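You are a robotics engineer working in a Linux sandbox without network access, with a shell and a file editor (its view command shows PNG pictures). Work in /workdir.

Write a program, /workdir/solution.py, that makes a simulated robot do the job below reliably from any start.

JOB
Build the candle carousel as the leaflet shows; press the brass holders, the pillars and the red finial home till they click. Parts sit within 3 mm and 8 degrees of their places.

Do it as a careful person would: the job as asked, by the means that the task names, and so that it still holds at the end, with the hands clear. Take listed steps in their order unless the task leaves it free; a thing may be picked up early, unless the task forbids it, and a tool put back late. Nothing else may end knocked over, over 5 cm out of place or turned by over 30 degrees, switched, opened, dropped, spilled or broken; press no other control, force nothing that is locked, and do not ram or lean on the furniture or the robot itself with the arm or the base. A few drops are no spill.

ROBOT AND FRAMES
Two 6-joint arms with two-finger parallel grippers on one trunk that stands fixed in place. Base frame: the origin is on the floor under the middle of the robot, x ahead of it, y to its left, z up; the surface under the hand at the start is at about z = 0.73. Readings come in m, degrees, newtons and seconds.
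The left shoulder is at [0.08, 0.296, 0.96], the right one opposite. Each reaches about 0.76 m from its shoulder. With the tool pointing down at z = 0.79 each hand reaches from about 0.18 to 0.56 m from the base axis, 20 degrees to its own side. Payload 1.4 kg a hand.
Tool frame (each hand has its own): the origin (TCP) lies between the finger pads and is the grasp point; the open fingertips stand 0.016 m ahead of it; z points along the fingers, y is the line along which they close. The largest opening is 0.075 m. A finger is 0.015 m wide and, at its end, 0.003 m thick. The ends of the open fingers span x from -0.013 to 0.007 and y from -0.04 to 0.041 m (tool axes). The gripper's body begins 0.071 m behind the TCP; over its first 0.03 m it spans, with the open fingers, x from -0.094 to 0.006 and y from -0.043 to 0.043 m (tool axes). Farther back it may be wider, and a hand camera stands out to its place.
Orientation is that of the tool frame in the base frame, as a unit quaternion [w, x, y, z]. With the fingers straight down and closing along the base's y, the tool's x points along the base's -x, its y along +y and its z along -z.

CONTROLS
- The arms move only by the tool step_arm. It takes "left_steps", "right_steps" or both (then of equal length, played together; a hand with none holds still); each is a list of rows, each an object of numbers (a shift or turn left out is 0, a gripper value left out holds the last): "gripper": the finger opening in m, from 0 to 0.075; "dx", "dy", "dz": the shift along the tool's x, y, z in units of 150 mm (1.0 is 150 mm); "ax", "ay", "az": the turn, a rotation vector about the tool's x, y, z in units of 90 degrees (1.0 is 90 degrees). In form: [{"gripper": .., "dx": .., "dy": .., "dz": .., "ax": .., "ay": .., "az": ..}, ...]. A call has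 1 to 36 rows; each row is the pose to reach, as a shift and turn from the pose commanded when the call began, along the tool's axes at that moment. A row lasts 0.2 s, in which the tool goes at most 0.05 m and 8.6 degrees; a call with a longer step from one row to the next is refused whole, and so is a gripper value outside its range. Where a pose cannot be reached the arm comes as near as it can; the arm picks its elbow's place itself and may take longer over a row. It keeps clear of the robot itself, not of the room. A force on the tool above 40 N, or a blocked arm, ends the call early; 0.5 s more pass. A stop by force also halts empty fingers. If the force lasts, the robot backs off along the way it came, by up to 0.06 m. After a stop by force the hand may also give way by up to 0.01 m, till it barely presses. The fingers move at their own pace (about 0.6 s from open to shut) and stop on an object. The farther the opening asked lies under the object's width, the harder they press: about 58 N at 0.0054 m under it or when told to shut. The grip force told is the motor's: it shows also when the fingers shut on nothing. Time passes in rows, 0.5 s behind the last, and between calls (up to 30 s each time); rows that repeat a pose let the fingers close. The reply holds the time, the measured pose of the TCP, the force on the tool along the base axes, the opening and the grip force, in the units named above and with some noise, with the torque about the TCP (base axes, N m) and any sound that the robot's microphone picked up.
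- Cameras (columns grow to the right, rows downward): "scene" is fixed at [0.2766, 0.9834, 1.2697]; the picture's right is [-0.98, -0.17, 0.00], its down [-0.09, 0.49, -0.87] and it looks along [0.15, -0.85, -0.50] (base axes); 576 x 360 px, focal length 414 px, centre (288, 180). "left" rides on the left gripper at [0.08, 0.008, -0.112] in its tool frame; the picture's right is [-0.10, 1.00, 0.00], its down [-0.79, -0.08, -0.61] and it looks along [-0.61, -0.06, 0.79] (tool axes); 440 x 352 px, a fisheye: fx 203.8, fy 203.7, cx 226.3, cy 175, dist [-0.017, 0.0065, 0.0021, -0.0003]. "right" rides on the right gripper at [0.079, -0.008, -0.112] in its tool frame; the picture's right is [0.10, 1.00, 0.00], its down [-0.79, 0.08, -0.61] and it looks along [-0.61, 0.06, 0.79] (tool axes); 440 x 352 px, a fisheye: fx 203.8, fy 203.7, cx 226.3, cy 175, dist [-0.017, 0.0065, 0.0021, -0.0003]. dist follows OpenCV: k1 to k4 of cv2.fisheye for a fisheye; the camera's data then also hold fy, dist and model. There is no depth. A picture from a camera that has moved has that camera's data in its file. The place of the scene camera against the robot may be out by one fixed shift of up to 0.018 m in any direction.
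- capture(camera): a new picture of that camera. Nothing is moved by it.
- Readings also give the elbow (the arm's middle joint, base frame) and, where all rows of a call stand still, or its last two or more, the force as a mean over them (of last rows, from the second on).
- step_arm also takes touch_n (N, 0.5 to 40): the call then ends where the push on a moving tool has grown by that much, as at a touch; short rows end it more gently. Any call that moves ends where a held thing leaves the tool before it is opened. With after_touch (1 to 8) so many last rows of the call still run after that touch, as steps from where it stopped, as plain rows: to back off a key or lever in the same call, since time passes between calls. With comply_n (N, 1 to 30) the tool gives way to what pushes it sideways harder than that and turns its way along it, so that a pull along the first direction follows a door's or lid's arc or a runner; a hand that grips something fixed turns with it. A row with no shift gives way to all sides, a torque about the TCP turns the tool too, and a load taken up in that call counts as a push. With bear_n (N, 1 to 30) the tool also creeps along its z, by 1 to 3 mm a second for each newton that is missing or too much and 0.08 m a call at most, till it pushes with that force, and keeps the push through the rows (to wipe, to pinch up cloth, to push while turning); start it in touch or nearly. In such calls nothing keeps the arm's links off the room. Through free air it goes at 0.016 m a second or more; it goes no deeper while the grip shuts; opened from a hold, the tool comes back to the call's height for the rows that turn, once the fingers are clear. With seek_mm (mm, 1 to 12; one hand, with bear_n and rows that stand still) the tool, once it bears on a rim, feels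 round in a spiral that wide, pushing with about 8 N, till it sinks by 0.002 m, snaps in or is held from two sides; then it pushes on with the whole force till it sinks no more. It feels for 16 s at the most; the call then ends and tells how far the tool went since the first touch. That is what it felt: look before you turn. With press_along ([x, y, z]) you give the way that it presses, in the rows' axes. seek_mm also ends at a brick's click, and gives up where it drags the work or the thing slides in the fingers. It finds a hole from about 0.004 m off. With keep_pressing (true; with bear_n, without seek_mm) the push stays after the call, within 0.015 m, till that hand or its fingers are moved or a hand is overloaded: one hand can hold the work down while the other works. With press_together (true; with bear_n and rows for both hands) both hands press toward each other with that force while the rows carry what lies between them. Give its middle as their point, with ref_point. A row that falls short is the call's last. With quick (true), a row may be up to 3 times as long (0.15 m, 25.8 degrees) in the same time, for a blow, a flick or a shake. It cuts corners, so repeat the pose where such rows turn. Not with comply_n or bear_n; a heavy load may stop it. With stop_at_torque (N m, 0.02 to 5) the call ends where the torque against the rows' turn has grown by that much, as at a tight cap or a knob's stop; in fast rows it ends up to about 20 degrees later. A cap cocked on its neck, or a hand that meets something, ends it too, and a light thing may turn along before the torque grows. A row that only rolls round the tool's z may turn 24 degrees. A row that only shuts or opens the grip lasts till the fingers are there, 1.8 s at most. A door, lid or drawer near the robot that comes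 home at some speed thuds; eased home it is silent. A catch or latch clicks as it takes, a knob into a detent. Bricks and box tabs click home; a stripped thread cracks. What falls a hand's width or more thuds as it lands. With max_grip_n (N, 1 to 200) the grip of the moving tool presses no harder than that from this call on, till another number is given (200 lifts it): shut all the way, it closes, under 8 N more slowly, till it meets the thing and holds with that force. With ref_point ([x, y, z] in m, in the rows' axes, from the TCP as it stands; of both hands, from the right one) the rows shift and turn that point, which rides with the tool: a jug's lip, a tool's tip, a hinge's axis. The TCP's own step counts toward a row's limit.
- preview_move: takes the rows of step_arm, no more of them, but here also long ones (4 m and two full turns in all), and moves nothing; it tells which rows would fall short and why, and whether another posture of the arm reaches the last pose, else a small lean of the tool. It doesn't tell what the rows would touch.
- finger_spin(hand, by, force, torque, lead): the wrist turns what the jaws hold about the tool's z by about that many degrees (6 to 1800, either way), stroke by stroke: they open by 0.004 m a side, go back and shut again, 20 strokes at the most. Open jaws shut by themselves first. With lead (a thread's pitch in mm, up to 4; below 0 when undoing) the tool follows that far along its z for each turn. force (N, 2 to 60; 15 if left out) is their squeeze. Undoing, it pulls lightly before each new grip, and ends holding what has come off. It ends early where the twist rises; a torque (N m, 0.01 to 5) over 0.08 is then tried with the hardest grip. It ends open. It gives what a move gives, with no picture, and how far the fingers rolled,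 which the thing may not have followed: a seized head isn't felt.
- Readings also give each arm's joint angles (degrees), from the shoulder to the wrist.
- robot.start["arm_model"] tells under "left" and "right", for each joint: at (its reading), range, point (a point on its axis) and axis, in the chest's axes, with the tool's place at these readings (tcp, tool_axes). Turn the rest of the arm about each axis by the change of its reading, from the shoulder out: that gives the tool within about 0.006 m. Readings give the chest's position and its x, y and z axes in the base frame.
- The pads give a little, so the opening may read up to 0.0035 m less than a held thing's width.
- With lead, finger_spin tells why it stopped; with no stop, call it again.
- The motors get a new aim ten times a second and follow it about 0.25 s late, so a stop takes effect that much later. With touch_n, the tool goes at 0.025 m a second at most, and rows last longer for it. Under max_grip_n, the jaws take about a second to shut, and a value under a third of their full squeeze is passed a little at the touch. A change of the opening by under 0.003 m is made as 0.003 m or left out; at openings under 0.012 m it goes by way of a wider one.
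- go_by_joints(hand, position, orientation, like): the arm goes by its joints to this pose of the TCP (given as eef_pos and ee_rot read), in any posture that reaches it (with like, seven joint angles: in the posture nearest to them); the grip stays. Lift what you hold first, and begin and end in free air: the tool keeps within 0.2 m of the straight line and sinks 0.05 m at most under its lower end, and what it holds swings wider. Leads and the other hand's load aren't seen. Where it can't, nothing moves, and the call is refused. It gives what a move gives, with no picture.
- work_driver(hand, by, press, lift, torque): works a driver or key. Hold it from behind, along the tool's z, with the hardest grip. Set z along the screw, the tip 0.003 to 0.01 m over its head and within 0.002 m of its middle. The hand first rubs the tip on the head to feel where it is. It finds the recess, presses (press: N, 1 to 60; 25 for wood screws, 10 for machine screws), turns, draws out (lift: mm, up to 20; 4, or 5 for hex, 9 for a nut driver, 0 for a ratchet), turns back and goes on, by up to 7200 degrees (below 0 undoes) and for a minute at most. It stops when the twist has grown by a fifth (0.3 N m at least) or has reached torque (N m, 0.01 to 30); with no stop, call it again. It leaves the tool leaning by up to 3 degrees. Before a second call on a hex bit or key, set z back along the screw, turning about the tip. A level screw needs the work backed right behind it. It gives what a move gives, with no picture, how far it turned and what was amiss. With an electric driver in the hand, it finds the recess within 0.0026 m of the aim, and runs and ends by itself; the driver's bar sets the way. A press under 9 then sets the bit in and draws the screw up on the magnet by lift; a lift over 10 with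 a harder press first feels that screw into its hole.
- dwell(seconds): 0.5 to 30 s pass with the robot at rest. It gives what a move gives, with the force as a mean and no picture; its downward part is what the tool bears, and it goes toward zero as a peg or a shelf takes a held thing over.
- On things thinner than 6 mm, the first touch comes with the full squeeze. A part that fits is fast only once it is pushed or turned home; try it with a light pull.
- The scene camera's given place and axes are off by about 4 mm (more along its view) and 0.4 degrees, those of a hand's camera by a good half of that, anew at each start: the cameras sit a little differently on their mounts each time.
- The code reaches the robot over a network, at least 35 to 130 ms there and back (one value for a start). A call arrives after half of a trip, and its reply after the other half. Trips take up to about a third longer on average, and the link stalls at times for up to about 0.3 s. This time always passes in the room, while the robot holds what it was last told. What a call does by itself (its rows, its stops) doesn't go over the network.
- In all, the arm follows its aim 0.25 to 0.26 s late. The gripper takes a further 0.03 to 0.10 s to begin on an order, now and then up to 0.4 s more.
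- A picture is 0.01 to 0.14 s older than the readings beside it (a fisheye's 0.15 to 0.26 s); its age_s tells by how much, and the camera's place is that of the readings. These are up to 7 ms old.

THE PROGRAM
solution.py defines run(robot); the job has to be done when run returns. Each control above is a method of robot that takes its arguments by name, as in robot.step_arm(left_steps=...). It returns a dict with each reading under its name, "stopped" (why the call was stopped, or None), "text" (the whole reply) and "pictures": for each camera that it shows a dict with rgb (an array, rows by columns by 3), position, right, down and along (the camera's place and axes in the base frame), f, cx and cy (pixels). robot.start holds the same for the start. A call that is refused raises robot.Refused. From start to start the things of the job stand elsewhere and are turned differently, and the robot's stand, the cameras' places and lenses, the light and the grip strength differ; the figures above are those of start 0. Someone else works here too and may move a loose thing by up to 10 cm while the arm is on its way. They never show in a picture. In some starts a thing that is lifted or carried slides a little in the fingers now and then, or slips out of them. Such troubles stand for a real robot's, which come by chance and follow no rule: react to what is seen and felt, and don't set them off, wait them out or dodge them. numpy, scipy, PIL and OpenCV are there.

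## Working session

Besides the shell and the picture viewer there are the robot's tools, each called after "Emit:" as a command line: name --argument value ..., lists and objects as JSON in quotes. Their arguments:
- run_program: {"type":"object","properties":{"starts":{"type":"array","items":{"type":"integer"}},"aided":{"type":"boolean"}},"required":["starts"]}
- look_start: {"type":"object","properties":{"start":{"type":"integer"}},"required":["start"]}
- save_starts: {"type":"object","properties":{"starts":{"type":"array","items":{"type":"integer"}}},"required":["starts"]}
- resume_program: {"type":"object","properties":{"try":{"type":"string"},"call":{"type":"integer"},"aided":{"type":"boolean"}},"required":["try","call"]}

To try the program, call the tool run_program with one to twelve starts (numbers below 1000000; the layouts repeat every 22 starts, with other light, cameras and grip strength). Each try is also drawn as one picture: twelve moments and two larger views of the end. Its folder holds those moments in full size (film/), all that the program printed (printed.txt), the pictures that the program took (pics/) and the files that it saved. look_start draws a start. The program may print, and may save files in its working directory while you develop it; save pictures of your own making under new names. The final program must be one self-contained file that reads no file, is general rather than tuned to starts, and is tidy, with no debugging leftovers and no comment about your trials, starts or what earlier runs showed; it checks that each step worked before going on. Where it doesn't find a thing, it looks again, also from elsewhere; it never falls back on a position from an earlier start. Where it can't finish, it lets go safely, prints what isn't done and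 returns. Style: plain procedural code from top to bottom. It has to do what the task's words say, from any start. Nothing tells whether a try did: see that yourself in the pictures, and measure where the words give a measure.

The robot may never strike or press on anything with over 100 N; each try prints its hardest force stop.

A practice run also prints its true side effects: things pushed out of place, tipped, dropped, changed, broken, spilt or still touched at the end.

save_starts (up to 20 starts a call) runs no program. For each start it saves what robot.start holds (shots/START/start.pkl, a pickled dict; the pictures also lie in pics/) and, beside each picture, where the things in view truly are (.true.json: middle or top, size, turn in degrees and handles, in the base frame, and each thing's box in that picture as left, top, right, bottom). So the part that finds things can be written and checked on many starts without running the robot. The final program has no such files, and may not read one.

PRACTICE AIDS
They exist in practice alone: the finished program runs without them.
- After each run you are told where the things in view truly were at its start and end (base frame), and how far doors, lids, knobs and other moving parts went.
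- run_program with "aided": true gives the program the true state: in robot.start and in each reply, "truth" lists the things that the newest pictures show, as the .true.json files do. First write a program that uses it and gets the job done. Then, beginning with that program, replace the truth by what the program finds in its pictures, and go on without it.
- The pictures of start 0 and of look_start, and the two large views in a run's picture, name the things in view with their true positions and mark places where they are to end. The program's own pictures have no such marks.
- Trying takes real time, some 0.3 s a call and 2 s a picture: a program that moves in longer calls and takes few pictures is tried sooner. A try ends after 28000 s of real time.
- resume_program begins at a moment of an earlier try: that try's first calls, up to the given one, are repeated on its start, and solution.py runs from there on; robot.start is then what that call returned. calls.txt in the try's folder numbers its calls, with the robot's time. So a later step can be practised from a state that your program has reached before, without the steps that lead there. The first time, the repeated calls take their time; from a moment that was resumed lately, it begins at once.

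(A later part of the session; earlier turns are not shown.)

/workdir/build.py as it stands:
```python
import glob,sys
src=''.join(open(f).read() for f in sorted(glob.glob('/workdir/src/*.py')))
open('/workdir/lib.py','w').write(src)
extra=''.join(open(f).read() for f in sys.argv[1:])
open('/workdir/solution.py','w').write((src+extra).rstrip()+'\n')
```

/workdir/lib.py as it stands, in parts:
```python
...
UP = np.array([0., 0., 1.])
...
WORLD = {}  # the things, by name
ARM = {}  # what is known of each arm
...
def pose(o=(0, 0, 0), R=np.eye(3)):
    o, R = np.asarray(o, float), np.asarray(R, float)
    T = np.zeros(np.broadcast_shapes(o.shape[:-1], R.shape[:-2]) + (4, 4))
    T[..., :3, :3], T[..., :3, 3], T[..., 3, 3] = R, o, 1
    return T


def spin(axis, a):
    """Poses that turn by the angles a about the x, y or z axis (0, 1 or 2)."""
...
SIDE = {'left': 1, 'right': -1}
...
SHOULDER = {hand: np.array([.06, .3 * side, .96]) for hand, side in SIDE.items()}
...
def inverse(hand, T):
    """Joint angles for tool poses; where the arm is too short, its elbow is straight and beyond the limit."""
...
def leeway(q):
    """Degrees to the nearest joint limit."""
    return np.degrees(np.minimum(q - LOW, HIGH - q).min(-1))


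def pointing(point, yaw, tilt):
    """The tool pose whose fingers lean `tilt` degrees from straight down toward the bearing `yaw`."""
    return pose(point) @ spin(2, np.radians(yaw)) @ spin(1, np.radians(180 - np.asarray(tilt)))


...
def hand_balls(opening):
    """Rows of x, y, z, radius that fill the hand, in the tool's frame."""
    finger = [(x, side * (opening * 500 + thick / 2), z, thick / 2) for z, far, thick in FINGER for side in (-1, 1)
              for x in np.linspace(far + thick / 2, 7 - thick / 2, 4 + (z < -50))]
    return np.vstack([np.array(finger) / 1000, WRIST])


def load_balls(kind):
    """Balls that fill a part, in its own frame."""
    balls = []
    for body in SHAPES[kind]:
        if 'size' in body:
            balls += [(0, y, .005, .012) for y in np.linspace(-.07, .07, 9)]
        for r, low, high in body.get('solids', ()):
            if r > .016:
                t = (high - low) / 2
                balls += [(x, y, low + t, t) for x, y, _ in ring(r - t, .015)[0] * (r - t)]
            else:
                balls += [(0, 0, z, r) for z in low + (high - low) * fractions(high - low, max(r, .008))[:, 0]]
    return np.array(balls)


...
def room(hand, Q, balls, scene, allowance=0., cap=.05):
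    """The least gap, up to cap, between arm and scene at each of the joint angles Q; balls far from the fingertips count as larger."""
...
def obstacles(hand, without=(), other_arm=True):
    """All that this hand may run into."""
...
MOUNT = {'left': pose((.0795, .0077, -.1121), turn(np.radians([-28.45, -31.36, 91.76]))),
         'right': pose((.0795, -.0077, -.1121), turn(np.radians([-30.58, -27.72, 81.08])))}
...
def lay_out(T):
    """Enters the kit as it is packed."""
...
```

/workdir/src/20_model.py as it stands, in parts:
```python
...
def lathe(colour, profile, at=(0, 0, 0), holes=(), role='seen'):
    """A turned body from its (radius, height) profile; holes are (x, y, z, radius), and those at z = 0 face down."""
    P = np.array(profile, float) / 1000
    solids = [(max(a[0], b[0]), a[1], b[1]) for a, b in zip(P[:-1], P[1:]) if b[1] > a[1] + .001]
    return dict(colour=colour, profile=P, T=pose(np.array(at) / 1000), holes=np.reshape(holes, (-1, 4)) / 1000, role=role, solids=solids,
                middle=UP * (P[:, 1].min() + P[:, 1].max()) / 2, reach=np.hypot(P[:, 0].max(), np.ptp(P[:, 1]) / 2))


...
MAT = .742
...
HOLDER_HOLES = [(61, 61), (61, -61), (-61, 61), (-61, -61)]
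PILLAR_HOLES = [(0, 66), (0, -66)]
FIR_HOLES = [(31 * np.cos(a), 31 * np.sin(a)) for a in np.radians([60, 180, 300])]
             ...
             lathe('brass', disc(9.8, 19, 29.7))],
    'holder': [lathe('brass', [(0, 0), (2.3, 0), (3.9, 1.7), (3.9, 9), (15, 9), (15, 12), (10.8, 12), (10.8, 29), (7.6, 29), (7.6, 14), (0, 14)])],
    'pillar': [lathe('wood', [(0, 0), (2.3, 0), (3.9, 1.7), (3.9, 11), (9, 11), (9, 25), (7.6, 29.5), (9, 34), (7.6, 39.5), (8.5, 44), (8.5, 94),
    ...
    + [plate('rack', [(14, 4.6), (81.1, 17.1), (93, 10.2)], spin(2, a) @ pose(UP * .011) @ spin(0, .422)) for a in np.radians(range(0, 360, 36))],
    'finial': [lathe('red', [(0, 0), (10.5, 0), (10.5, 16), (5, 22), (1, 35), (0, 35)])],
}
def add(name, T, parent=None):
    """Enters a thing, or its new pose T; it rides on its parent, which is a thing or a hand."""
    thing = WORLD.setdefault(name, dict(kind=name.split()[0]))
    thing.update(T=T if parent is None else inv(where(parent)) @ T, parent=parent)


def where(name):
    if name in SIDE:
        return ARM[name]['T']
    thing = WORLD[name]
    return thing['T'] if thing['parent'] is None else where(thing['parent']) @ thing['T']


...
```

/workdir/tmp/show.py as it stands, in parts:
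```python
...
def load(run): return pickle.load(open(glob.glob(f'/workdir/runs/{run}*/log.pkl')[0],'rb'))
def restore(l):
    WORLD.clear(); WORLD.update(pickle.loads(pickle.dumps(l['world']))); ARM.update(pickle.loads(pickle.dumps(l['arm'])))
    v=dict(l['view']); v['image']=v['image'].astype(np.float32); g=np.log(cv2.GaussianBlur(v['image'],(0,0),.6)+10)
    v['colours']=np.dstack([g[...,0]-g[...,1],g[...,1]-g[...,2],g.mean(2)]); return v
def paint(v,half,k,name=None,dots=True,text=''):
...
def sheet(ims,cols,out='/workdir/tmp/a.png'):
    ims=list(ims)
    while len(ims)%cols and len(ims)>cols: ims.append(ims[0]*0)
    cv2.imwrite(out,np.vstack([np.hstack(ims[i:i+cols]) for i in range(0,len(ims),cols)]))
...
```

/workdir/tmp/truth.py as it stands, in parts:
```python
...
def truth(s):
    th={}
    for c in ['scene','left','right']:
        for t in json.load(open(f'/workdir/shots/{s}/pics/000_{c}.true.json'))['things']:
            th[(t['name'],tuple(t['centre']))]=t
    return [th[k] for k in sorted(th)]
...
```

```bash
cd /workdir && cat exp/common.py exp/e7.py exp/e4.py; cat tmp/show.py tmp/fake.py tmp/truth.py tmp/lay.py tmp/s2.py tmp/plan.py
```

```text
import pickle,time,os
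np.set_printoptions(precision=2,suppress=True,linewidth=200)
D=np.degrees; rad=np.radians
LOG=[]
def keep(view,tag):
    LOG.append(dict(tag=tag,view={k:(v.astype(np.uint8) if k=='image' else v) for k,v in view.items() if k!='colours'},world=pickle.loads(pickle.dumps(WORLD)),arm=pickle.loads(pickle.dumps(ARM))))
    return view
def dump(): pickle.dump(LOG,open('log.pkl','wb'))
def mm(x): return np.r_[x[:3]*1000,D(x[3:])]
def setup(robot,B):
    wake(robot); lay_out(pose((B[0],B[1],MAT)))
def _old(robot,B):
    wake(robot)
    add('kit',pose((B[0],B[1],MAT))); add('base',where('kit'),'kit')
    at=lambda x,y,z:where('kit')@pose(np.array([x,y,z])/1000)
    for i,y in enumerate((-170,-230,-290,-350)): add(f'candle {i}',at(-145,y,0),'kit')
    for i,y in enumerate((-165,-230)): add(f'pillar {i}',at(25,y,3),'kit')
    add('crossbar',at(118,-240,12.5),'kit')
def setup6(robot):
    setup(robot,(.475,.07))
    add('turntable',pose((.5,-.26,.744)),'kit')
    for i,p in enumerate([(.294,.172,MAT),(.379,.338,MAT),(.3,.467,MAT)]): add(f'holder {i}',pose(p))
    for i,p in enumerate([(.277,-.197,.73),(.286,-.026,MAT),(.455,-.177,MAT)]): add(f'fir {i}',pose(p))
    add('fan',pose((.561,.412,MAT)))
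def lk(robot,h,tag='',**kw):
    T0=where(h); b0=where('base'); t=time.time(); v=keep(look(robot,h,**kw),tag)
    if VERB or v["fit"]<.4: print("look",h,tag,'fit %.2f'%v['fit'],'innov',mm(change(T0,where(h))),'base',mm(change(b0,where('base')))[[0,1,5]],'%.1fs'%(time.time()-t))
    return v
_nudge=nudge
def nudge(robot,hand,dq,load=np.zeros(6)):
    q=ARM[hand]['q']+ARM[hand]['slack']; r=_nudge(robot,hand,dq,load)
    if VERB: print('   nudge',D(dq),'got',D(ARM[hand]['q']+ARM[hand]['slack']-q))
    return r
VERB=False
PAD=np.array([-.002,0,.008])
def grasp_pose(T,s,yaw,tilt): return pointing(apply(T,[0,0,s]),yaw,tilt)@pose(-PAD)
def quickpick(robot,h,name,s,yaw,tilt,opening=.045):
    T=grasp_pose(where(name),s,yaw,tilt)
    go(robot,h,moved(T@pose((0,0,-.03)),np.r_[0,0,.03,0,0,0]),opening); v=lk(robot,h); fit(name,[v],spread((4,4,.1),.3),True)
    T=grasp_pose(where(name),s,yaw,tilt); glide(robot,h,T); lk(robot,h); settle(robot,h,PAD,apply(T,PAD),np.array([.0015,.0015,.0015]))
    r=grip(robot,h,0); v=lk(robot,h,'held'); fit(name,[v],spread((2,2,.1),1)); add(name,where(name),h)
    print('opening',ARM[h]['opening'],'in hand',apply(WORLD[name]['T'],[0,0,s])*1000)
    glide(robot,h,moved(where(h),np.r_[0,0,.05,0,0,0]))
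def warm(robot):
    for h in SIDE: lk(robot,h,bare=True)
    for h,p,y,t in [('left',(.36,.25,.93),10,10),('right',(.36,-.2,.96),30,20)]:
        go(robot,h,pointing(p,y,t)); lk(robot,h,bare=True)
def extra(r): return [l for l in r['text'].split('\n') if not l.startswith(('left','right','chest','time'))]
def resync(robot,h):
    arm=ARM[h]; q=arm['q']+arm['sag']; T=forward(h,q)
    r=note(robot.go_by_joints(hand=h,position=(T[:3,3]-arm['error'][6:9]).tolist(),orientation=np.roll(Rotation.from_matrix(T[:3,:3]).as_quat(),1).tolist()))
    arm['aim'],arm['still']=q,False; return r
FLEX=np.array([900,600,900,300,300,300.])
def run(robot):
    setup6(robot); warm(robot); h='left'; arm=ARM[h]
    for name,hole,tilt in (('holder 1',(.061,.061),28),('holder 0',(-.061,.061),5)):
        go(robot,'right',pointing((.3,-.2,.96),30,20))
        quickpick(robot,h,name,.024,bearing(h,where(name)[:3,3]),tilt)
        seat=lambda:where('base')@pose(hole+(.020,))
        R0=grasp_pose(seat(),.026+.02,bearing(h,seat()[:3,3]),tilt); go(robot,h,R0)
        X=apply(seat(),[(x,y,z) for x,y in[(.01,0),(-.01,0),(0,.01),(0,-.01)] for z in(.002,.012,.03)]); watch(robot,'right',X,across=unit(X[0]-(where(h)@arm['mount'])[:3,3]))
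        def state(tag,r=None): print(tag,'tip',mm(change(seat(),where(name)))[:3],'tilt',D(where(name)[:2,2]),'F',arm['force'],*([r['stopped'],extra(r)] if r else []))
        def measure(tag,touched=False,show=True):
            vs=[lk(robot,h,tag,touched=touched),lk(robot,'right',tag,touched=touched)]; f,c=fit(name,vs,spread(1,2))
            if show: state(tag+' %.2f'%f)
        measure('hover',show=False)
        def aim(off):
            tip=WORLD[name]['T'][:3,3]
            T=pose(apply(seat(),np.r_[off,3]/1000),aligned(where(name)[:3,2],UP)@where(name)[:3,:3])@inv(WORLD[name]['T'])
            glide(robot,h,T); measure('low',show=False); tip=WORLD[name]['T'][:3,3]
            J=jacobian(h,arm['true'],where(name)[:3,3])[:3,1]
            for _ in range(2):
                z=np.clip(where(name)[2,3]-seat()[2,3],.001,.005)
                settle(robot,h,tip,apply(seat(),np.r_[off,0]/1000)+J*z/J[2],np.array([.0004,.0004,.002]),3)
            z=where(name)[2,3]-seat()[2,3]; print(off,'lands at',((where(name)[:3,3]-J*z/J[2]-seat()[:3,3])*1000)[:2],'from %.1f'%(z*1000),'tilt',D(where(name)[:2,2])); return z
        def wiggle(z,F0,F1,deep,n=16):
            J=jacobian(h,arm['true'],where(name)[:3,3])[:3]; q=arm['q']+arm['sag']; rows=[]
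            land=np.zeros(6); land[1]=-z/J[2,1]; lead=np.array([0,1,0,0,0,0])*arm['lag']
            if z>0: rows=[q+lead+land*f for f in np.linspace(0,1,5)]
            sink=np.zeros(6); sink[[1,3,4]]=np.linalg.solve(J[:,[1,3,4]],-UP)
            for i,f in enumerate(np.linspace(0,1,n)):
                F=F0+(F1-F0)*f; A=arm['lag']*1.6+.2*min(F,10)*norm(J.T)/STIFFNESS
                rows.append(q+land+lead+sink*deep*f+J.T@(-UP*F)*(1/STIFFNESS+1/FLEX)+A*np.array([0,0,0,np.cos(i*np.pi/2),np.sin(i*np.pi/2),0])*(i<n-1))
            return command(robot,h,rows)
        def relax():
            q=arm['q']+arm['sag']; q[1]-=arm['lag'][1]*.5
            return command(robot,h,np.linspace(arm['aim'],q,4)[1:])
        def up(): glide(robot,h,moved(where(h),np.r_[0,0,.022,0,0,0])); measure('up',True,False)
        for off in [(0,0)]:
            z=aim(off); r=wiggle(z,1,4,.003); state('  wiggled',r)
            if off!=(0,0): up()
        measure('in',True)
        for F0,F1,deep in ((2,8,.003),(6,14,.002),(10,20,.002),(10,28,.002)):
            r=wiggle(0,F0,F1,deep,9); state('press %d'%F1,r); r=relax(); state('  relaxed',r); measure('  seen',True)
            if 'click' in r['text']: break
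        grip(robot,h,.04); add(name,where(name),'base'); glide(robot,h,moved(where(h),np.r_[0,0,.04,0,0,0])); measure('free',True)
    dump()
def probe(robot,h):
    arm=ARM[h]; out=[]
    def rows(Ts):
        st=inv(forward(h,arm['aim']))@pose(arm['error'][6:9])@Ts; v=np.hstack([st[:,:3,3]/.15,rotvec(st[:,:3,:3])/(np.pi/2)])
        return [dict(zip(('dx','dy','dz','ax','ay','az'),r)) for r in v.tolist()]
    for y in (.45,.3,.15,0):
        for z,tilt in ((.76,0),(.8,0),(.86,0),(.92,0),(.98,0),(.76,30),(.76,-20)):
            xs=np.arange(.4,.1,-.01); r=robot.preview_move(left_steps=rows(np.array([pointing((x,y,z),0,tilt) for x in xs])))
            out.append((y,z,tilt,r['text']))
    pickle.dump(out,open('probe.pkl','wb'))
def run(robot):
    wake(robot); fits=[]
    for h in SIDE:
        v=find_kit(robot,h); keep(v,h); fits.append(v['fit'])
        if h=='left' and abs(where('kit')[0,3]-.425)<.025: probe(robot,h)
        for i in range(1,5):
            ok=overlook(robot,h,i); T0=where(h); v=keep(look(robot,h,bare=True),h); fits.append(v['fit'] if ok else -1)
    print(np.array(fits),where('kit')[:2,3]); dump()
"""show.py run out half zoom idx[:name] ...   crops of logged views with the model's edges; half=0 -> whole picture"""
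import sys,pickle,glob; sys.path.insert(0,'/workdir')
from lib import *
def load(run): return pickle.load(open(glob.glob(f'/workdir/runs/{run}*/log.pkl')[0],'rb'))
def restore(l):
    WORLD.clear(); WORLD.update(pickle.loads(pickle.dumps(l['world']))); ARM.update(pickle.loads(pickle.dumps(l['arm'])))
    v=dict(l['view']); v['image']=v['image'].astype(np.float32); g=np.log(cv2.GaussianBlur(v['image'],(0,0),.6)+10)
    v['colours']=np.dstack([g[...,0]-g[...,1],g[...,1]-g[...,2],g.mean(2)]); return v
def paint(v,half,k,name=None,dots=True,text=''):
    im=cv2.resize(v['image'].astype(np.uint8)[...,::-1],None,fx=k,fy=k,interpolation=cv2.INTER_CUBIC)
    if dots:
        scene=bodies(VISIBLE); e=edges(v,scene,[i for i,b in enumerate(scene) if b['role']!='backdrop'],2)
        for p in project(v,e['X']): cv2.circle(im,tuple(np.round((p+.5)*k-.5).astype(int)),int(k>3),(255,255,0),-1)
    if half:
        u=project(v,apply(where(name),SHAPES[WORLD[name]['kind']][0]['middle'])) if isinstance(name,str) else project(v,np.array(name)) if name is not None else np.array([226,150])
        im=cv2.getRectSubPix(im,(int(2*half*k),)*2,tuple((u+.5)*k))
    else: im=im[:int(235*k)]
    im=im[::-1,::-1].copy(); cv2.putText(im,text,(3,12),0,.45,(0,255,255),1); return im
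def sheet(ims,cols,out='/workdir/tmp/a.png'):
    ims=list(ims)
    while len(ims)%cols and len(ims)>cols: ims.append(ims[0]*0)
    cv2.imwrite(out,np.vstack([np.hstack(ims[i:i+cols]) for i in range(0,len(ims),cols)]))
if __name__=='__main__':
    L=load(sys.argv[1])
    if len(sys.argv)==2: print([(i,l['tag']) for i,l in enumerate(L)]); sys.exit()
    cols,half,k=int(sys.argv[2]),float(sys.argv[3]),float(sys.argv[4]); ims=[]
    for a in sys.argv[5:]:
        i,_,name=a.partition(':'); dots=not i.endswith('n'); i=int(i.rstrip('n')); v=restore(L[i])
        ims.append(paint(v,half,k,name.replace('_',' ') or None,dots,f"{i} {L[i]['tag']}"))
    sheet(ims,cols)
"""Kinematic stand-in to catch syntax errors."""
import pickle,sys,numpy as np
sys.path.insert(0,'/workdir')
import importlib; S=importlib.import_module('solution')
class R:
    class Refused(Exception): pass
    def __init__(s,n):
        s.start=pickle.load(open(f'/workdir/shots/{n}/start.pkl','rb')); s.r=dict(s.start); s.T={h:S.pose(s.r[h+"_eef_pos"],S.Rotation.from_quat(np.roll(s.r[h+"_ee_rot"],-1)).as_matrix()) for h in S.SIDE}
    def capture(s,camera): return s.r
    def dwell(s,seconds): return s.r
    def step_arm(s,**kw):
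        for h in S.SIDE:
            if h+'_steps' in kw:
                w=kw[h+'_steps'][-1]; s.T[h]=s.T[h]@S.pose(np.array([w['dx'],w['dy'],w['dz']])*.15,S.turn(np.array([w['ax'],w['ay'],w['az']])*np.pi/2))
                q=np.degrees(S.inverse(h,S.pose(S.ARM[h]["error"][6:9])@s.T[h])); g=-S.SIDE[h]
                s.r[h+'_joint angles']=[g*q[0],q[1],0,q[2],q[3],g*q[4]+90,g*q[5]]; s.r[h+'_eef_pos']=s.T[h][:3,3]; s.r[h+'_ee_rot']=np.roll(S.Rotation.from_matrix(s.T[h][:3,:3]).as_quat(),1)
                if 'gripper' in w: s.r[h+'_opening']=max(w['gripper'],.02)
        return s.r
import os; os.chdir('/tmp'); S.run(R(int(sys.argv[1]) if len(sys.argv)>1 else 6))
import json,glob,sys
def truth(s):
    th={}
    for c in ['scene','left','right']:
        for t in json.load(open(f'/workdir/shots/{s}/pics/000_{c}.true.json'))['things']:
            th[(t['name'],tuple(t['centre']))]=t
    return [th[k] for k in sorted(th)]
if __name__=='__main__':
    from collections import defaultdict
    D=defaultdict(list)
    for s in range(int(sys.argv[1])):
        for t in truth(s): D[t['name']].append((s,t))
    for n in D:
        print(n, D[n][0][1]['size'], set(k for s,t in D[n] for k in t))
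        last=None;line=''
        for s,t in D[n]:
            if s!=last:
                if line: print(line)
                line=f' {s:2d}:'; last=s
            line+=' (%.3f %.3f %.3f y%d t%d)'%(*t['centre'],t['yaw'],t['tilt'])
        print(line)
import sys; sys.path.insert(0,'/workdir/tmp')
from truth import truth
for s in range(22):
    T=truth(s); b=[t for t in T if t['name']=='carousel base'][0]['centre']
    f=lambda n:' '.join('(%d,%d,%d%s)'%((t['centre'][0]-b[0])*1000,(t['centre'][1]-b[1])*1000,t['centre'][2]*1000-742,' t%d'%t['tilt'] if t['tilt'] else '') for t in T if n in t['name'])
    print(s,b[:2],'H',f('holder'),'F',f('fir'),'T',f('turnt'),'W',f('fan'))
import sys; sys.path.insert(0,'/workdir/tmp')
from show import *
from truth import truth
from collections import defaultdict
RUNS=[('014_start2',2),('014_start7',7)]+[(f'020_start{s}',s) for s in (4,10,19,21,11,1)]
def pixels(view,step=1):
    y,x=np.mgrid[:223:step,:440:step]; ok=view['mask'][y,x]>0; return np.stack([x[ok],y[ok]],1)
if __name__=='__main__':
    C=defaultdict(list)
    for run,s in RUNS:
        L=pickle.load(open(f'/workdir/runs/{run}/log.pkl','rb')); T=truth(s); b=np.array([t for t in T if t['name']=='carousel base'][0]['centre'])*[1,1,0]+[0,0,MAT]
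        for l in L:
            v=restore(l)
            for i,t in enumerate(T):
                k={'brass candle holder':'holder','wooden fir':'fir','white turntable':'turntable'}.get(t['name'])
                if k and t['tilt']==0: add(f'{k} {i}',where('kit')@pose(np.array(t['centre'])-b-UP*t['size'][2]/2))
            sc=bodies(('seen','backdrop')); uv=pixels(v); d,i=cast(sc,v['T'][:3,3],rays(v,uv)); lab=np.full(v['mask'].shape,-1); lab[uv[:,1],uv[:,0]]=i
            lab=lab.astype(np.float32); core=(cv2.erode(lab,np.ones((3,3)))==cv2.dilate(lab,np.ones((3,3))))
            mat=np.median(v['colours'][core&(lab==0)],0)
            for j,bd in enumerate(sc):
                px=v['colours'][core&(lab==j)]-mat
                if len(px): C[bd['colour']].append(px[RNG.permutation(len(px))[:150]])
    ims=[]
    for k,a in C.items():
        a=np.vstack(a); print(k,len(a),np.percentile(a,[10,50,90],axis=0).T.round(2).tolist())
        im=np.zeros((300,300,3),np.uint8)
        for p in a[:6000]: cv2.circle(im,(int(100+p[0]*100),int(250-p[1]*100)),0,(int(np.clip(255+p[2]*200,0,255)),200,int(np.clip(-p[2]*200,0,255))),-1)
        for g in range(0,300,50): cv2.line(im,(g,0),(g,300),(60,60,60)); cv2.line(im,(0,g),(300,g),(60,60,60))
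        cv2.putText(im,k,(3,12),0,.5,(255,255,255)); ims.append(im)
    sheet(ims,5)
import sys; sys.path.insert(0,'/workdir/tmp')
from show import *
def plan(v,z=0,k=.7):
    x,y=np.meshgrid(np.arange(600,-450,-1/k),np.arange(750,-850,-1/k),indexing='ij')
    X=apply(where('kit'),np.dstack([x,y,0*x+z]).reshape(-1,3)/1000).reshape(x.shape+(3,))
    im=cv2.remap(v['image'],project(v,X).astype(np.float32),None,cv2.INTER_LINEAR).astype(np.uint8)[...,::-1].copy()
    for a in range(-400,601,100):
        for b in range(-800,751,100): cv2.circle(im,(int((750-b)*k),int((600-a)*k)),2 if a and b else 3,(255,255,0) if a and b else (0,0,255),-1)
    return im
if __name__=='__main__':
    L=load(sys.argv[1]); sheet([plan(restore(L[int(i)]),-12,.55) for i in sys.argv[2:]],2)
    for i in sys.argv[2:]: v=restore(L[int(i)]); print(apply(inv(where('kit')),v['T'][:3,3]))
```

```bash
cd /workdir && python tmp/lay.py; python tmp/truth.py 0; rm -f tmp/ba6*.pkl tmp/views6.pkl; df -h . | tail -1
```

```text
0 [0.475, 0.17] H (-201,339,1 t42) (-188,76,14) (-184,129,14) F (-176,-398,30) (-176,-135,30) (-20,-192,30) T (43,-449,70 t42) W (44,312,15)
1 [0.525, 0.07] H (-179,195,14) (-121,398,14) (-54,287,14) F (-153,-409,18) (-148,-88,30) (-11,-265,11 t101) T (50,-452,70 t42) W (72,314,15)
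2 [0.525, 0.07] H (-217,243,2 t105) (-162,-75,14) (-146,119,14) F (-199,-263,18) (-28,-187,30) (-25,-143,30) T (25,-330,95) W (39,251,15)
3 [0.575, 0.12] H (-182,144,14) (-170,92,14) (-93,429,2 t105) F (-184,-234,30) (-146,28,30) (-101,-162,30) T (25,-329,95) W (35,270,15)
4 [0.425, 0.17] H (-201,212,1 t42) (-176,373,14) (-84,435,2 t107) F (-182,-52,30) (-96,-279,30) (-77,-110,12 t101) T (49,-458,70 t29) W (46,254,15)
5 [0.575, 0.02] H (-179,283,14) (-168,211,14) (-106,236,13 t42) F (-188,-313,30) (-151,-57,30) (-19,-213,13 t90) T (25,-330,95) W (29,324,15)
6 [0.475, 0.07] H (-181,101,14) (-175,397,14) (-95,268,14) F (-197,-267,18) (-189,-96,30) (-19,-247,30) T (25,-330,95) W (86,341,15)
7 [0.425, 0.07] H (-219,386,2 t106) (-160,119,14) (-96,255,14) F (-180,-66,30) (-142,-2,30) (-107,-293,30) T (95,-455,70 t29) W (48,350,15)
8 [0.575, 0.07] H (-163,334,13 t42) (-54,163,14) (-2,195,14) F (-168,-108,30) (-104,-317,30) (-98,-156,30) T (25,-330,95) W (23,327,15)
9 [0.475, 0.17] H (-217,15,2 t104) (-186,186,14) (-103,340,14) F (-181,-299,30) (-136,-86,30) (-62,-367,30) T (95,-399,93) W (35,270,15)
10 [0.525, 0.02] H (-186,81,14) (-172,207,13 t42) (-99,325,13 t42) F (-184,-365,30) (-179,21,30) (-8,-258,11 t101) T (25,-330,95) W (62,350,15)
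11 [0.425, 0.17] H (-184,348,14) (-159,411,1 t42) (-98,353,14) F (-184,-64,30) (-145,99,30) (-42,-229,30) T (84,-408,81) W (35,270,15)
12 [0.525, 0.17] H (-202,332,1 t42) (-107,234,13 t42) (-72,397,14) F (-141,-51,30) (-67,-320,30) (15,-279,30) T (29,-455,70 t42) W (35,270,15)
13 [0.525, 0.07] H (-218,308,2 t104) (-186,64,14) (-170,188,14) F (-182,-142,30) (-98,-275,30) (-35,-141,30) T (25,-330,95) W (44,350,15)
14 [0.525, 0.02] H (-219,166,2 t104) (-162,117,14) (-92,364,14) F (-145,5,30) (-108,-160,30) (-79,-329,30) T (28,-454,70 t42) W (39,315,15)
15 [0.525, 0.12] H (-202,179,1 t42) (-184,399,14) (-165,114,14) F (-178,-136,30) (-25,-231,30) (-12,-188,30) T (39,-408,81) W (30,312,15)
16 [0.475, 0.17] H (-202,201,1 t42) (-137,391,14) (-67,424,2 t105) F (-189,-349,30) (-182,-236,30) (-43,-229,30) T (25,-330,95) W (35,270,15)
17 [0.525, 0.12] H (-173,399,14) (-163,331,13 t42) (-160,70,14) F (-150,-395,30) (-85,-387,30) (-23,-198,30) T (79,-461,70 t29) W (48,345,15)
18 [0.525, 0.12] H (-224,165,2 t110) (-172,331,14) (-84,227,14) F (-161,-117,30) (-143,-60,30) (-26,-224,30) T (31,-425,70 t42) W (35,270,15)
19 [0.575, 0.02] H (-221,170,2 t107) (-214,325,2 t104) (-165,273,13 t42) F (-185,-83,30) (-161,-8,30) (-97,-198,30) T (93,-405,81) W (35,269,15)
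20 [0.525, 0.07] H (-186,291,14) (-165,129,14) (-76,413,1 t42) F (-200,-135,18) (-151,9,30) (-103,-138,30) T (25,-330,95) W (35,270,15)
21 [0.475, 0.07] H (-106,260,13 t42) (-103,337,13 t42) (-53,431,2 t104) F (-185,-89,30) (-176,-396,30) (-152,-37,30) T (63,-448,70 t42) W (35,270,15)
/dev/vda        252G  2.0G   80G   3% /
```

View /workdir/start0/pics/000_scene.png

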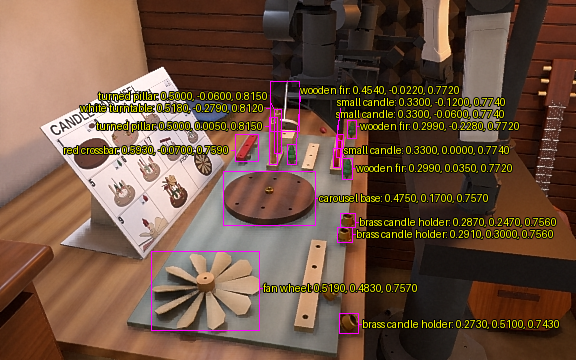

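```bash
cd /workdir && python - <<'E'
import re
p='src/20_model.py'; s=open(p).read()
s=s.replace("[(0, 0), (2.3, 0), (3.9, 1.7), (3.9, 9), (15, 9), (15, 12), (10.8, 12), (10.8, 29), (7.6, 29), (7.6, 14), (0, 14)]","[(0, 0), (2.3, 0), (3.7, 1.7), (3.7, 9.2), (14.8, 9.2), (14.8, 12.2), (10.7, 12.2), (10.7, 28), (7.8, 28), (7.8, 12.2), (0, 12.2)]")
s=s.replace("[lathe('red', [(0, 0), (10.5, 0), (10.5, 16), (5, 22), (1, 35), (0, 35)])]","[lathe('red', [(0, 0), (9.8, 0), (9.8, 13), (5.1, 19.2), (.7, 30), (0, 30)], holes=[(0, 0, 0, 2.3)])]")
open(p,'w').write(s)
p='src/40_space.py'; s=open(p).read()
s=s.replace("""        for r, low, high in body.get('solids', ()):
            if r > .016:
                t = (high - low) / 2""","""        for r, low, high in body.get('solids', ()):
            if r > .016:
                t = (high - low) / 2""")
open(p,'w').write(s)
E
cat > tmp/world.py <<'E'
"""true layouts as WORLD, for offline planning"""
import sys; sys.path.insert(0,'/workdir'); sys.path.insert(0,'/workdir/tmp')
import lib; from lib import *
from truth import truth
np.set_printoptions(precision=2,suppress=True,linewidth=200)
def arms():
    for h in SIDE:
        ARM[h]=dict(error=np.zeros(20),opening=.075,mount=MOUNT[h],slack=np.zeros(6))
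        ARM[h]['T']=pointing(SHOULDER[h]+[.15,.15*SIDE[h],.03],30*SIDE[h],0); ARM[h]['q']=ARM[h]['true']=inverse(h,ARM[h]['T'])
KIND={'brass candle holder':'holder','wooden fir':'fir','white turntable':'turntable','fan wheel':'fan'}
MID={'holder':.0145,'fir':.03,'turntable':.093,'fan':.0155}
def world(s,rng=None):
    T=truth(s); b=[t for t in T if t['name']=='carousel base'][0]['centre']; arms(); lay_out(pose((b[0],b[1],MAT))); n={}
    for t in T:
        k=KIND.get(t['name'])
        if k:
            n[k]=n.get(k,-1)+1; R=(spin(2,np.radians(t['yaw']) if rng is None else rng.uniform(0,6.3))@spin(1,np.radians(t['tilt'])))[:3,:3]
            add(f'{k} {n[k]}' if k in('holder','fir') else k,pose(np.array(t['centre'])-R[:,2]*MID[k],R))
E
python - <<'E'
import json
for t in json.load(open('/workdir/shots/0/pics/000_scene.true.json'))['things']:
    if t['tilt'] or 'cross' in t['name']: print(t)
E
cat > tmp/p1.py <<'E'
from world import *
PAD=np.array([-.002,0,.008])
def G(s,al,ph): return pointing(np.array([0,0,s]),ph,al)@pose(-PAD)
def rate(h,T,balls,scene,lift):
    sh=T.shape[:-2]; T=T.reshape(-1,4,4); Q=inverse(h,T); Q2=inverse(h,pose(UP*lift)@T)
    lw=np.minimum(leeway(Q),leeway(Q2)); ok=np.nonzero(lw>2)[0]; g=np.full(len(T),-1.)
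    if len(ok): g[ok]=np.minimum(room(h,Q[ok],balls,scene,.005,.02),room(h,Q2[ok],balls,scene,.005,.02))
    return g.reshape(sh)
AL=np.arange(-40,95,5); PH=np.arange(0,360,10)
def table(kind,seat,s,opening,lift,without=()):
    out=''
    for h in SIDE:
        g=rate(h,seat@G(s,AL[:,None],PH[None]),hand_balls(opening),obstacles(h,without,False),lift).max(1)
        ok=AL[g>.003]; out+=f' {h[0]}:'+(f'{ok.min()}..{ok.max()}({g.max()*1000:.0f})' if len(ok) else '-')
    return out
for B in [(.575,.02),(.575,.12),(.525,.02),(.525,.17),(.425,.07),(.425,.17)]:
    arms(); lay_out(pose(B+(MAT,))); b=where('base'); at=lambda *p:b@pose(np.array(p)/1000); print(B)
    print(' pick pillar',[table('pillar',where(f'pillar {i}'),.118,.035,.03,[f'pillar {i}']) for i in range(2)])
    print(' pick candle',[table('candle',where(f'candle {i}'),.05,.035,.03,[f'candle {i}']) for i in range(4)])
    print(' holder',[table('holder',at(x,y,11),.024,.032,.03) for x,y in HOLDER_HOLES])
    for i,(x,y) in enumerate(HOLDER_HOLES): add(f'holder {i}',at(x,y,11),'base')
    for n in [n for n in WORLD if n.startswith('pillar')]: del WORLD[n]
    o=[]
    for i,(x,y) in enumerate(PILLAR_HOLES): o.append(table('pillar',at(x,y,9),.118,.03,.03)); add(f'pillar {i}',at(x,y,9),'base')
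    print(' pillar',o)
    print(' turntable',table('t',at(0,0,7),.17,.02,.05),table('t',at(0,0,7),.135,.02,.05)); add('turntable',at(0,0,7),'base')
    print(' fir',[(a,table('fir',at(31*np.cos(np.radians(a)),31*np.sin(np.radians(a)),34),.024,.034,.03)) for a in range(0,360,30)])
    for i,(x,y) in enumerate(FIR_HOLES): add(f'fir {i}',at(x,y,34),'base')
    print(' candle',[table('candle',at(x,y,23),.05,.024,.03) for x,y in HOLDER_HOLES])
    for i,(x,y) in enumerate(HOLDER_HOLES): add(f'candle {i}',at(x,y,23),'base')
    add('fan',at(0,0,153),'base'); print(' fan',table('fan',at(0,0,153),.031,.04,.045))
    print(' finial',table('fin',at(0,0,184),.013,.03,.02))
E
python build.py && time python tmp/p1.py
```

```text
{'name': 'white turntable', 'centre': [0.518, -0.279, 0.812], 'size': [0.096, 0.096, 0.186], 'yaw': 79.0, 'tilt': 42, 'foot_top_z': [0.705, 0.918], 'box': [270, 81, 299, 131]}
{'name': 'red crossbar', 'centre': [0.593, -0.07, 0.759], 'size': [0.16, 0.024, 0.011], 'yaw': -90.0, 'tilt': 0, 'foot_top_z': [0.754, 0.765], 'box': [235, 134, 258, 161]}
{'name': 'brass candle holder', 'centre': [0.273, 0.51, 0.743], 'size': [0.03, 0.029, 0.029], 'yaw': -113.0, 'tilt': 42, 'foot_top_z': [0.719, 0.766], 'box': [339, 313, 358, 333]}
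(0.575, 0.02)
 pick pillar [' l:60..85(20) r:-40..85(20)', ' l:70..80(8) r:-40..85(20)']
 pick candle [' l:-40..90(20) r:-40..80(20)', ' l:40..90(20) r:-40..80(20)', ' l:50..90(20) r:-40..75(20)', ' l:70..80(5) r:-40..75(20)']
 holder [' l:35..55(4) r:-', ' l:45..45(3) r:35..55(4)', ' l:-40..60(7) r:-40..60(7)', ' l:-35..60(7) r:-40..60(7)']
 pillar [' l:-40..90(20) r:45..90(20)', ' l:40..90(20) r:-40..90(20)']
 turntable  l:40..90(20) r:45..90(20)  l:35..90(20) r:40..90(20)
 fir [(0, ' l:- r:-'), (30, ' l:- r:-'), (60, ' l:- r:-'), (90, ' l:- r:-'), (120, ' l:55..60(6) r:55..60(6)'), (150, ' l:-40..60(6) r:40..60(6)'), (180, ' l:-40..60(9) r:-40..60(9)'), (210, ' l:-40..60(9) r:-40..60(6)'), (240, ' l:-40..60(6) r:-40..60(6)'), (270, ' l:- r:-'), (300, ' l:- r:-'), (330, ' l:- r:-')]
 candle [' l:45..65(17) r:-', ' l:- r:45..65(11)', ' l:-40..70(20) r:-40..70(20)', ' l:-40..70(20) r:-40..70(20)']
 fan  l:- r:-
 finial  l:80..90(4) r:80..90(4)
(0.575, 0.12)
 pick pillar [' l:45..85(20) r:35..85(20)', ' l:55..80(20) r:-40..85(20)']
 pick candle [' l:-40..90(20) r:-40..85(20)', ' l:-40..90(20) r:-40..80(20)', ' l:30..90(20) r:-40..80(20)', ' l:40..90(20) r:-40..75(20)']
 holder [' l:-35..55(6) r:-', ' l:35..55(4) r:50..55(3)', ' l:-40..60(7) r:45..60(3)', ' l:-35..60(7) r:-40..60(7)']
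 pillar [' l:-40..90(20) r:60..90(20)', ' l:30..90(20) r:40..90(20)']
 turntable  l:-40..90(20) r:55..90(20)  l:-40..90(20) r:50..90(20)
 fir [(0, ' l:- r:-'), (30, ' l:- r:-'), (60, ' l:- r:-'), (90, ' l:- r:-'), (120, ' l:55..60(6) r:60..60(6)'), (150, ' l:-40..60(6) r:50..60(6)'), (180, ' l:-40..60(9) r:45..60(6)'), (210, ' l:-40..60(9) r:40..60(6)'), (240, ' l:55..60(6) r:55..60(6)'), (270, ' l:- r:-'), (300, ' l:- r:-'), (330, ' l:- r:-')]
 candle [' l:45..65(13) r:-', ' l:- r:55..65(11)', ' l:-40..70(20) r:45..70(20)', ' l:-40..70(20) r:-40..70(20)']
 fan  l:-40..-30(4) r:-
 finial  l:-40..90(5) r:80..90(4)
(0.525, 0.02)
 pick pillar [' l:50..85(20) r:-40..85(20)', ' l:60..80(15) r:-40..85(20)']
 pick candle [' l:-40..80(20) r:-40..80(20)', ' l:30..80(20) r:-40..80(20)', ' l:45..80(20) r:-40..70(20)', ' l:55..80(11) r:-40..70(20)']
 holder [' l:-40..55(7) r:40..45(4)', ' l:35..55(4) r:25..55(4)', ' l:-40..60(7) r:-40..60(7)', ' l:-40..60(7) r:-40..60(7)']
 pillar [' l:-40..90(20) r:35..90(20)', ' l:30..90(20) r:-40..90(20)']
 turntable  l:-40..90(20) r:35..90(20)  l:-40..90(20) r:30..90(20)
 fir [(0, ' l:- r:-'), (30, ' l:- r:-'), (60, ' l:- r:-'), (90, ' l:- r:-'), (120, ' l:-40..60(6) r:-40..60(6)'), (150, ' l:-40..60(6) r:-40..60(9)'), (180, ' l:-40..60(9) r:-40..60(9)'), (210, ' l:-40..60(9) r:-40..60(6)'), (240, ' l:-40..60(6) r:-40..60(6)'), (270, ' l:- r:-'), (300, ' l:- r:-'), (330, ' l:- r:-')]
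 candle [' l:-40..65(20) r:-', ' l:- r:-40..65(20)', ' l:-40..70(20) r:-40..70(20)', ' l:-40..70(20) r:-40..70(20)']
 fan  l:-40..-30(4) r:-
 finial  l:-40..90(5) r:80..90(4)
(0.525, 0.17)
 pick pillar [' l:-40..85(20) r:-40..85(20)', ' l:35..80(20) r:-40..85(20)']
 pick candle [' l:-40..80(20) r:-40..80(20)', ' l:-40..80(20) r:-40..85(20)', ' l:-40..80(20) r:-40..80(20)', ' l:-40..80(20) r:-40..80(20)']
 holder [' l:-40..55(7) r:-', ' l:-35..55(7) r:45..55(3)', ' l:-40..60(7) r:45..60(3)', ' l:-35..60(7) r:-40..60(7)']
 pillar [' l:-40..90(20) r:60..85(20)', ' l:-40..90(20) r:40..90(20)']
 turntable  l:-40..90(20) r:55..90(20)  l:-40..90(20) r:50..90(20)
 fir [(0, ' l:- r:-'), (30, ' l:- r:-'), (60, ' l:- r:-'), (90, ' l:- r:-'), (120, ' l:55..60(6) r:60..60(6)'), (150, ' l:-40..60(6) r:55..60(6)'), (180, ' l:-40..60(9) r:45..60(6)'), (210, ' l:-40..60(9) r:40..60(6)'), (240, ' l:55..60(6) r:55..60(6)'), (270, ' l:- r:-'), (300, ' l:- r:-'), (330, ' l:- r:-')]
 candle [' l:-40..65(20) r:-', ' l:25..60(9) r:50..65(15)', ' l:-40..70(20) r:45..70(20)', ' l:-40..70(20) r:-40..70(20)']
 fan  l:-40..-20(4) r:-
 finial  l:-40..90(5) r:80..90(4)
(0.425, 0.07)
 pick pillar [' l:-40..85(20) r:-40..85(20)', ' l:35..80(20) r:-40..85(20)']
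 pick candle [' l:-40..65(20) r:-40..55(20)', ' l:-40..60(20) r:-40..55(20)', ' l:-20..55(20) r:-40..65(20)', ' l:35..55(20) r:-40..65(20)']
 holder [' l:-40..55(7) r:30..50(4)', ' l:-35..55(7) r:-35..55(7)', ' l:-40..60(7) r:-35..60(7)', ' l:-35..60(7) r:-40..60(7)']
 pillar [' l:-40..85(20) r:-40..90(20)', ' l:-40..90(20) r:-40..85(20)']
 turntable  l:-40..90(20) r:-40..90(20)  l:-40..85(20) r:-40..90(20)
 fir [(0, ' l:-40..-5(7) r:-'), (30, ' l:-5..-5(6) r:-'), (60, ' l:-10..-10(6) r:-'), (90, ' l:- r:-'), (120, ' l:-40..60(6) r:-40..60(9)'), (150, ' l:-40..60(6) r:-40..60(9)'), (180, ' l:-40..60(9) r:-40..60(9)'), (210, ' l:-40..60(9) r:-40..60(7)'), (240, ' l:-40..60(9) r:-40..60(6)'), (270, ' l:- r:-'), (300, ' l:- r:-'), (330, ' l:-40..-5(6) r:-')]
 candle [' l:-40..65(20) r:40..60(15)', ' l:-40..65(20) r:-40..65(20)', ' l:-40..70(20) r:-40..70(20)', ' l:-40..70(20) r:-40..70(20)']
 fan  l:-40..-5(4) r:-40..-30(4)
 finial  l:-40..90(5) r:-40..90(5)
(0.425, 0.17)
 pick pillar [' l:-40..85(20) r:-40..85(20)', ' l:-40..80(20) r:-40..85(20)']
 pick candle [' l:-40..65(20) r:-40..55(20)', ' l:-40..60(20) r:-40..55(20)', ' l:-30..60(20) r:-40..65(20)', ' l:-30..60(20) r:-40..65(20)']
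 holder [' l:-40..55(7) r:-', ' l:-35..55(7) r:30..55(4)', ' l:-40..55(7) r:35..60(4)', ' l:-40..60(7) r:-40..60(7)']
 pillar [' l:-40..85(20) r:45..90(20)', ' l:-40..85(20) r:-40..90(20)']
 turntable  l:-40..90(20) r:40..90(20)  l:-40..85(20) r:35..90(20)
 fir [(0, ' l:-40..-5(7) r:-'), (30, ' l:-10..-5(6) r:-'), (60, ' l:-15..-10(6) r:-'), (90, ' l:- r:-'), (120, ' l:55..60(6) r:55..60(6)'), (150, ' l:-40..60(6) r:45..60(6)'), (180, ' l:-40..60(9) r:-40..60(9)'), (210, ' l:-40..60(9) r:-40..60(9)'), (240, ' l:-40..60(6) r:-40..60(6)'), (270, ' l:- r:-'), (300, ' l:-10..-10(6) r:-'), (330, ' l:-40..-5(7) r:-')]
 candle [' l:-40..65(20) r:-', ' l:-40..60(20) r:30..65(20)', ' l:-40..65(20) r:35..70(20)', ' l:-40..70(20) r:-40..70(20)']
 fan  l:-40..5(4) r:-
 finial  l:-40..90(5) r:80..90(4)
real	0m21.814s
user	0m19.745s
sys	0m2.175s
```

```bash
cd /workdir
python tmp/s2.py
```

```text
mat 12000 [[-0.04, -0.0, 0.09], [-0.03, 0.0, 0.1], [-0.28, -0.0, 0.12]]
table 12000 [[0.17, 0.34, 0.48], [0.04, 0.27, 0.44], [-0.77, -0.31, -0.0]]
rack 41642 [[-0.0, 0.13, 0.28], [0.06, 0.15, 0.3], [-0.53, 0.1, 0.28]]
base 12000 [[0.21, 0.3, 0.37], [-0.03, 0.06, 0.14], [-0.59, -0.3, -0.15]]
brass 7826 [[0.1, 0.28, 0.5], [0.37, 0.66, 1.07], [-1.17, -0.63, -0.06]]
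red 18620 [[0.78, 1.16, 1.5], [-0.07, 0.14, 0.42], [-1.32, -0.94, -0.35]]
white 2891 [[-0.07, -0.02, 0.04], [-0.08, -0.05, -0.02], [0.15, 0.3, 0.37]]
green 14517 [[-0.54, -0.39, -0.22], [0.41, 0.57, 0.79], [-1.3, -0.99, -0.77]]
wood 11819 [[0.32, 0.44, 0.55], [0.34, 0.51, 0.68], [-0.74, -0.56, -0.35]]
steel 450 [[0.05, 0.17, 0.3], [-0.05, 0.06, 0.18], [-0.59, -0.3, 0.02]]
```

View /workdir/tmp/a.png

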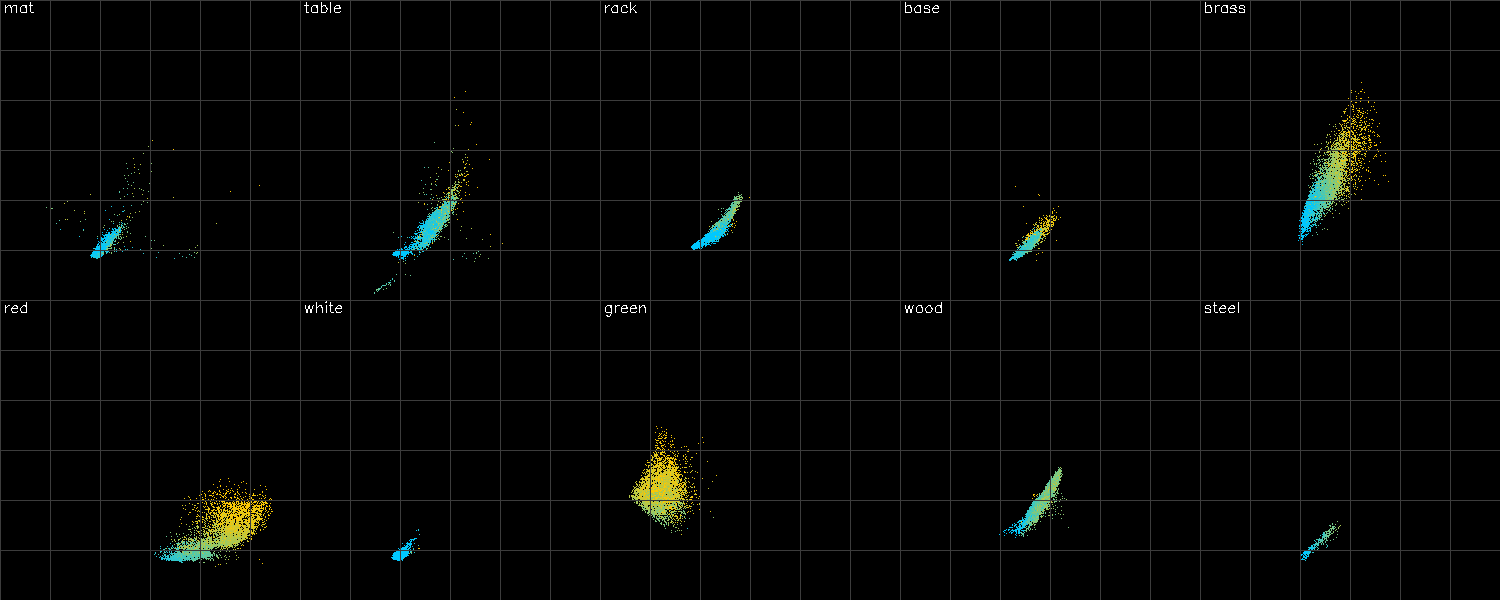

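```bash
cd /workdir && cat > tmp/v1.py <<'E'
import sys; sys.path.insert(0,'/workdir/tmp')
from show import *
L=load(sys.argv[1]); sheet([paint(restore(l),0,1.3,None,False,str(i)) for i,l in enumerate(L)][:10],3,'/workdir/tmp/b.png')
E
python tmp/v1.py 020_start19
```

```text
(no output)
```

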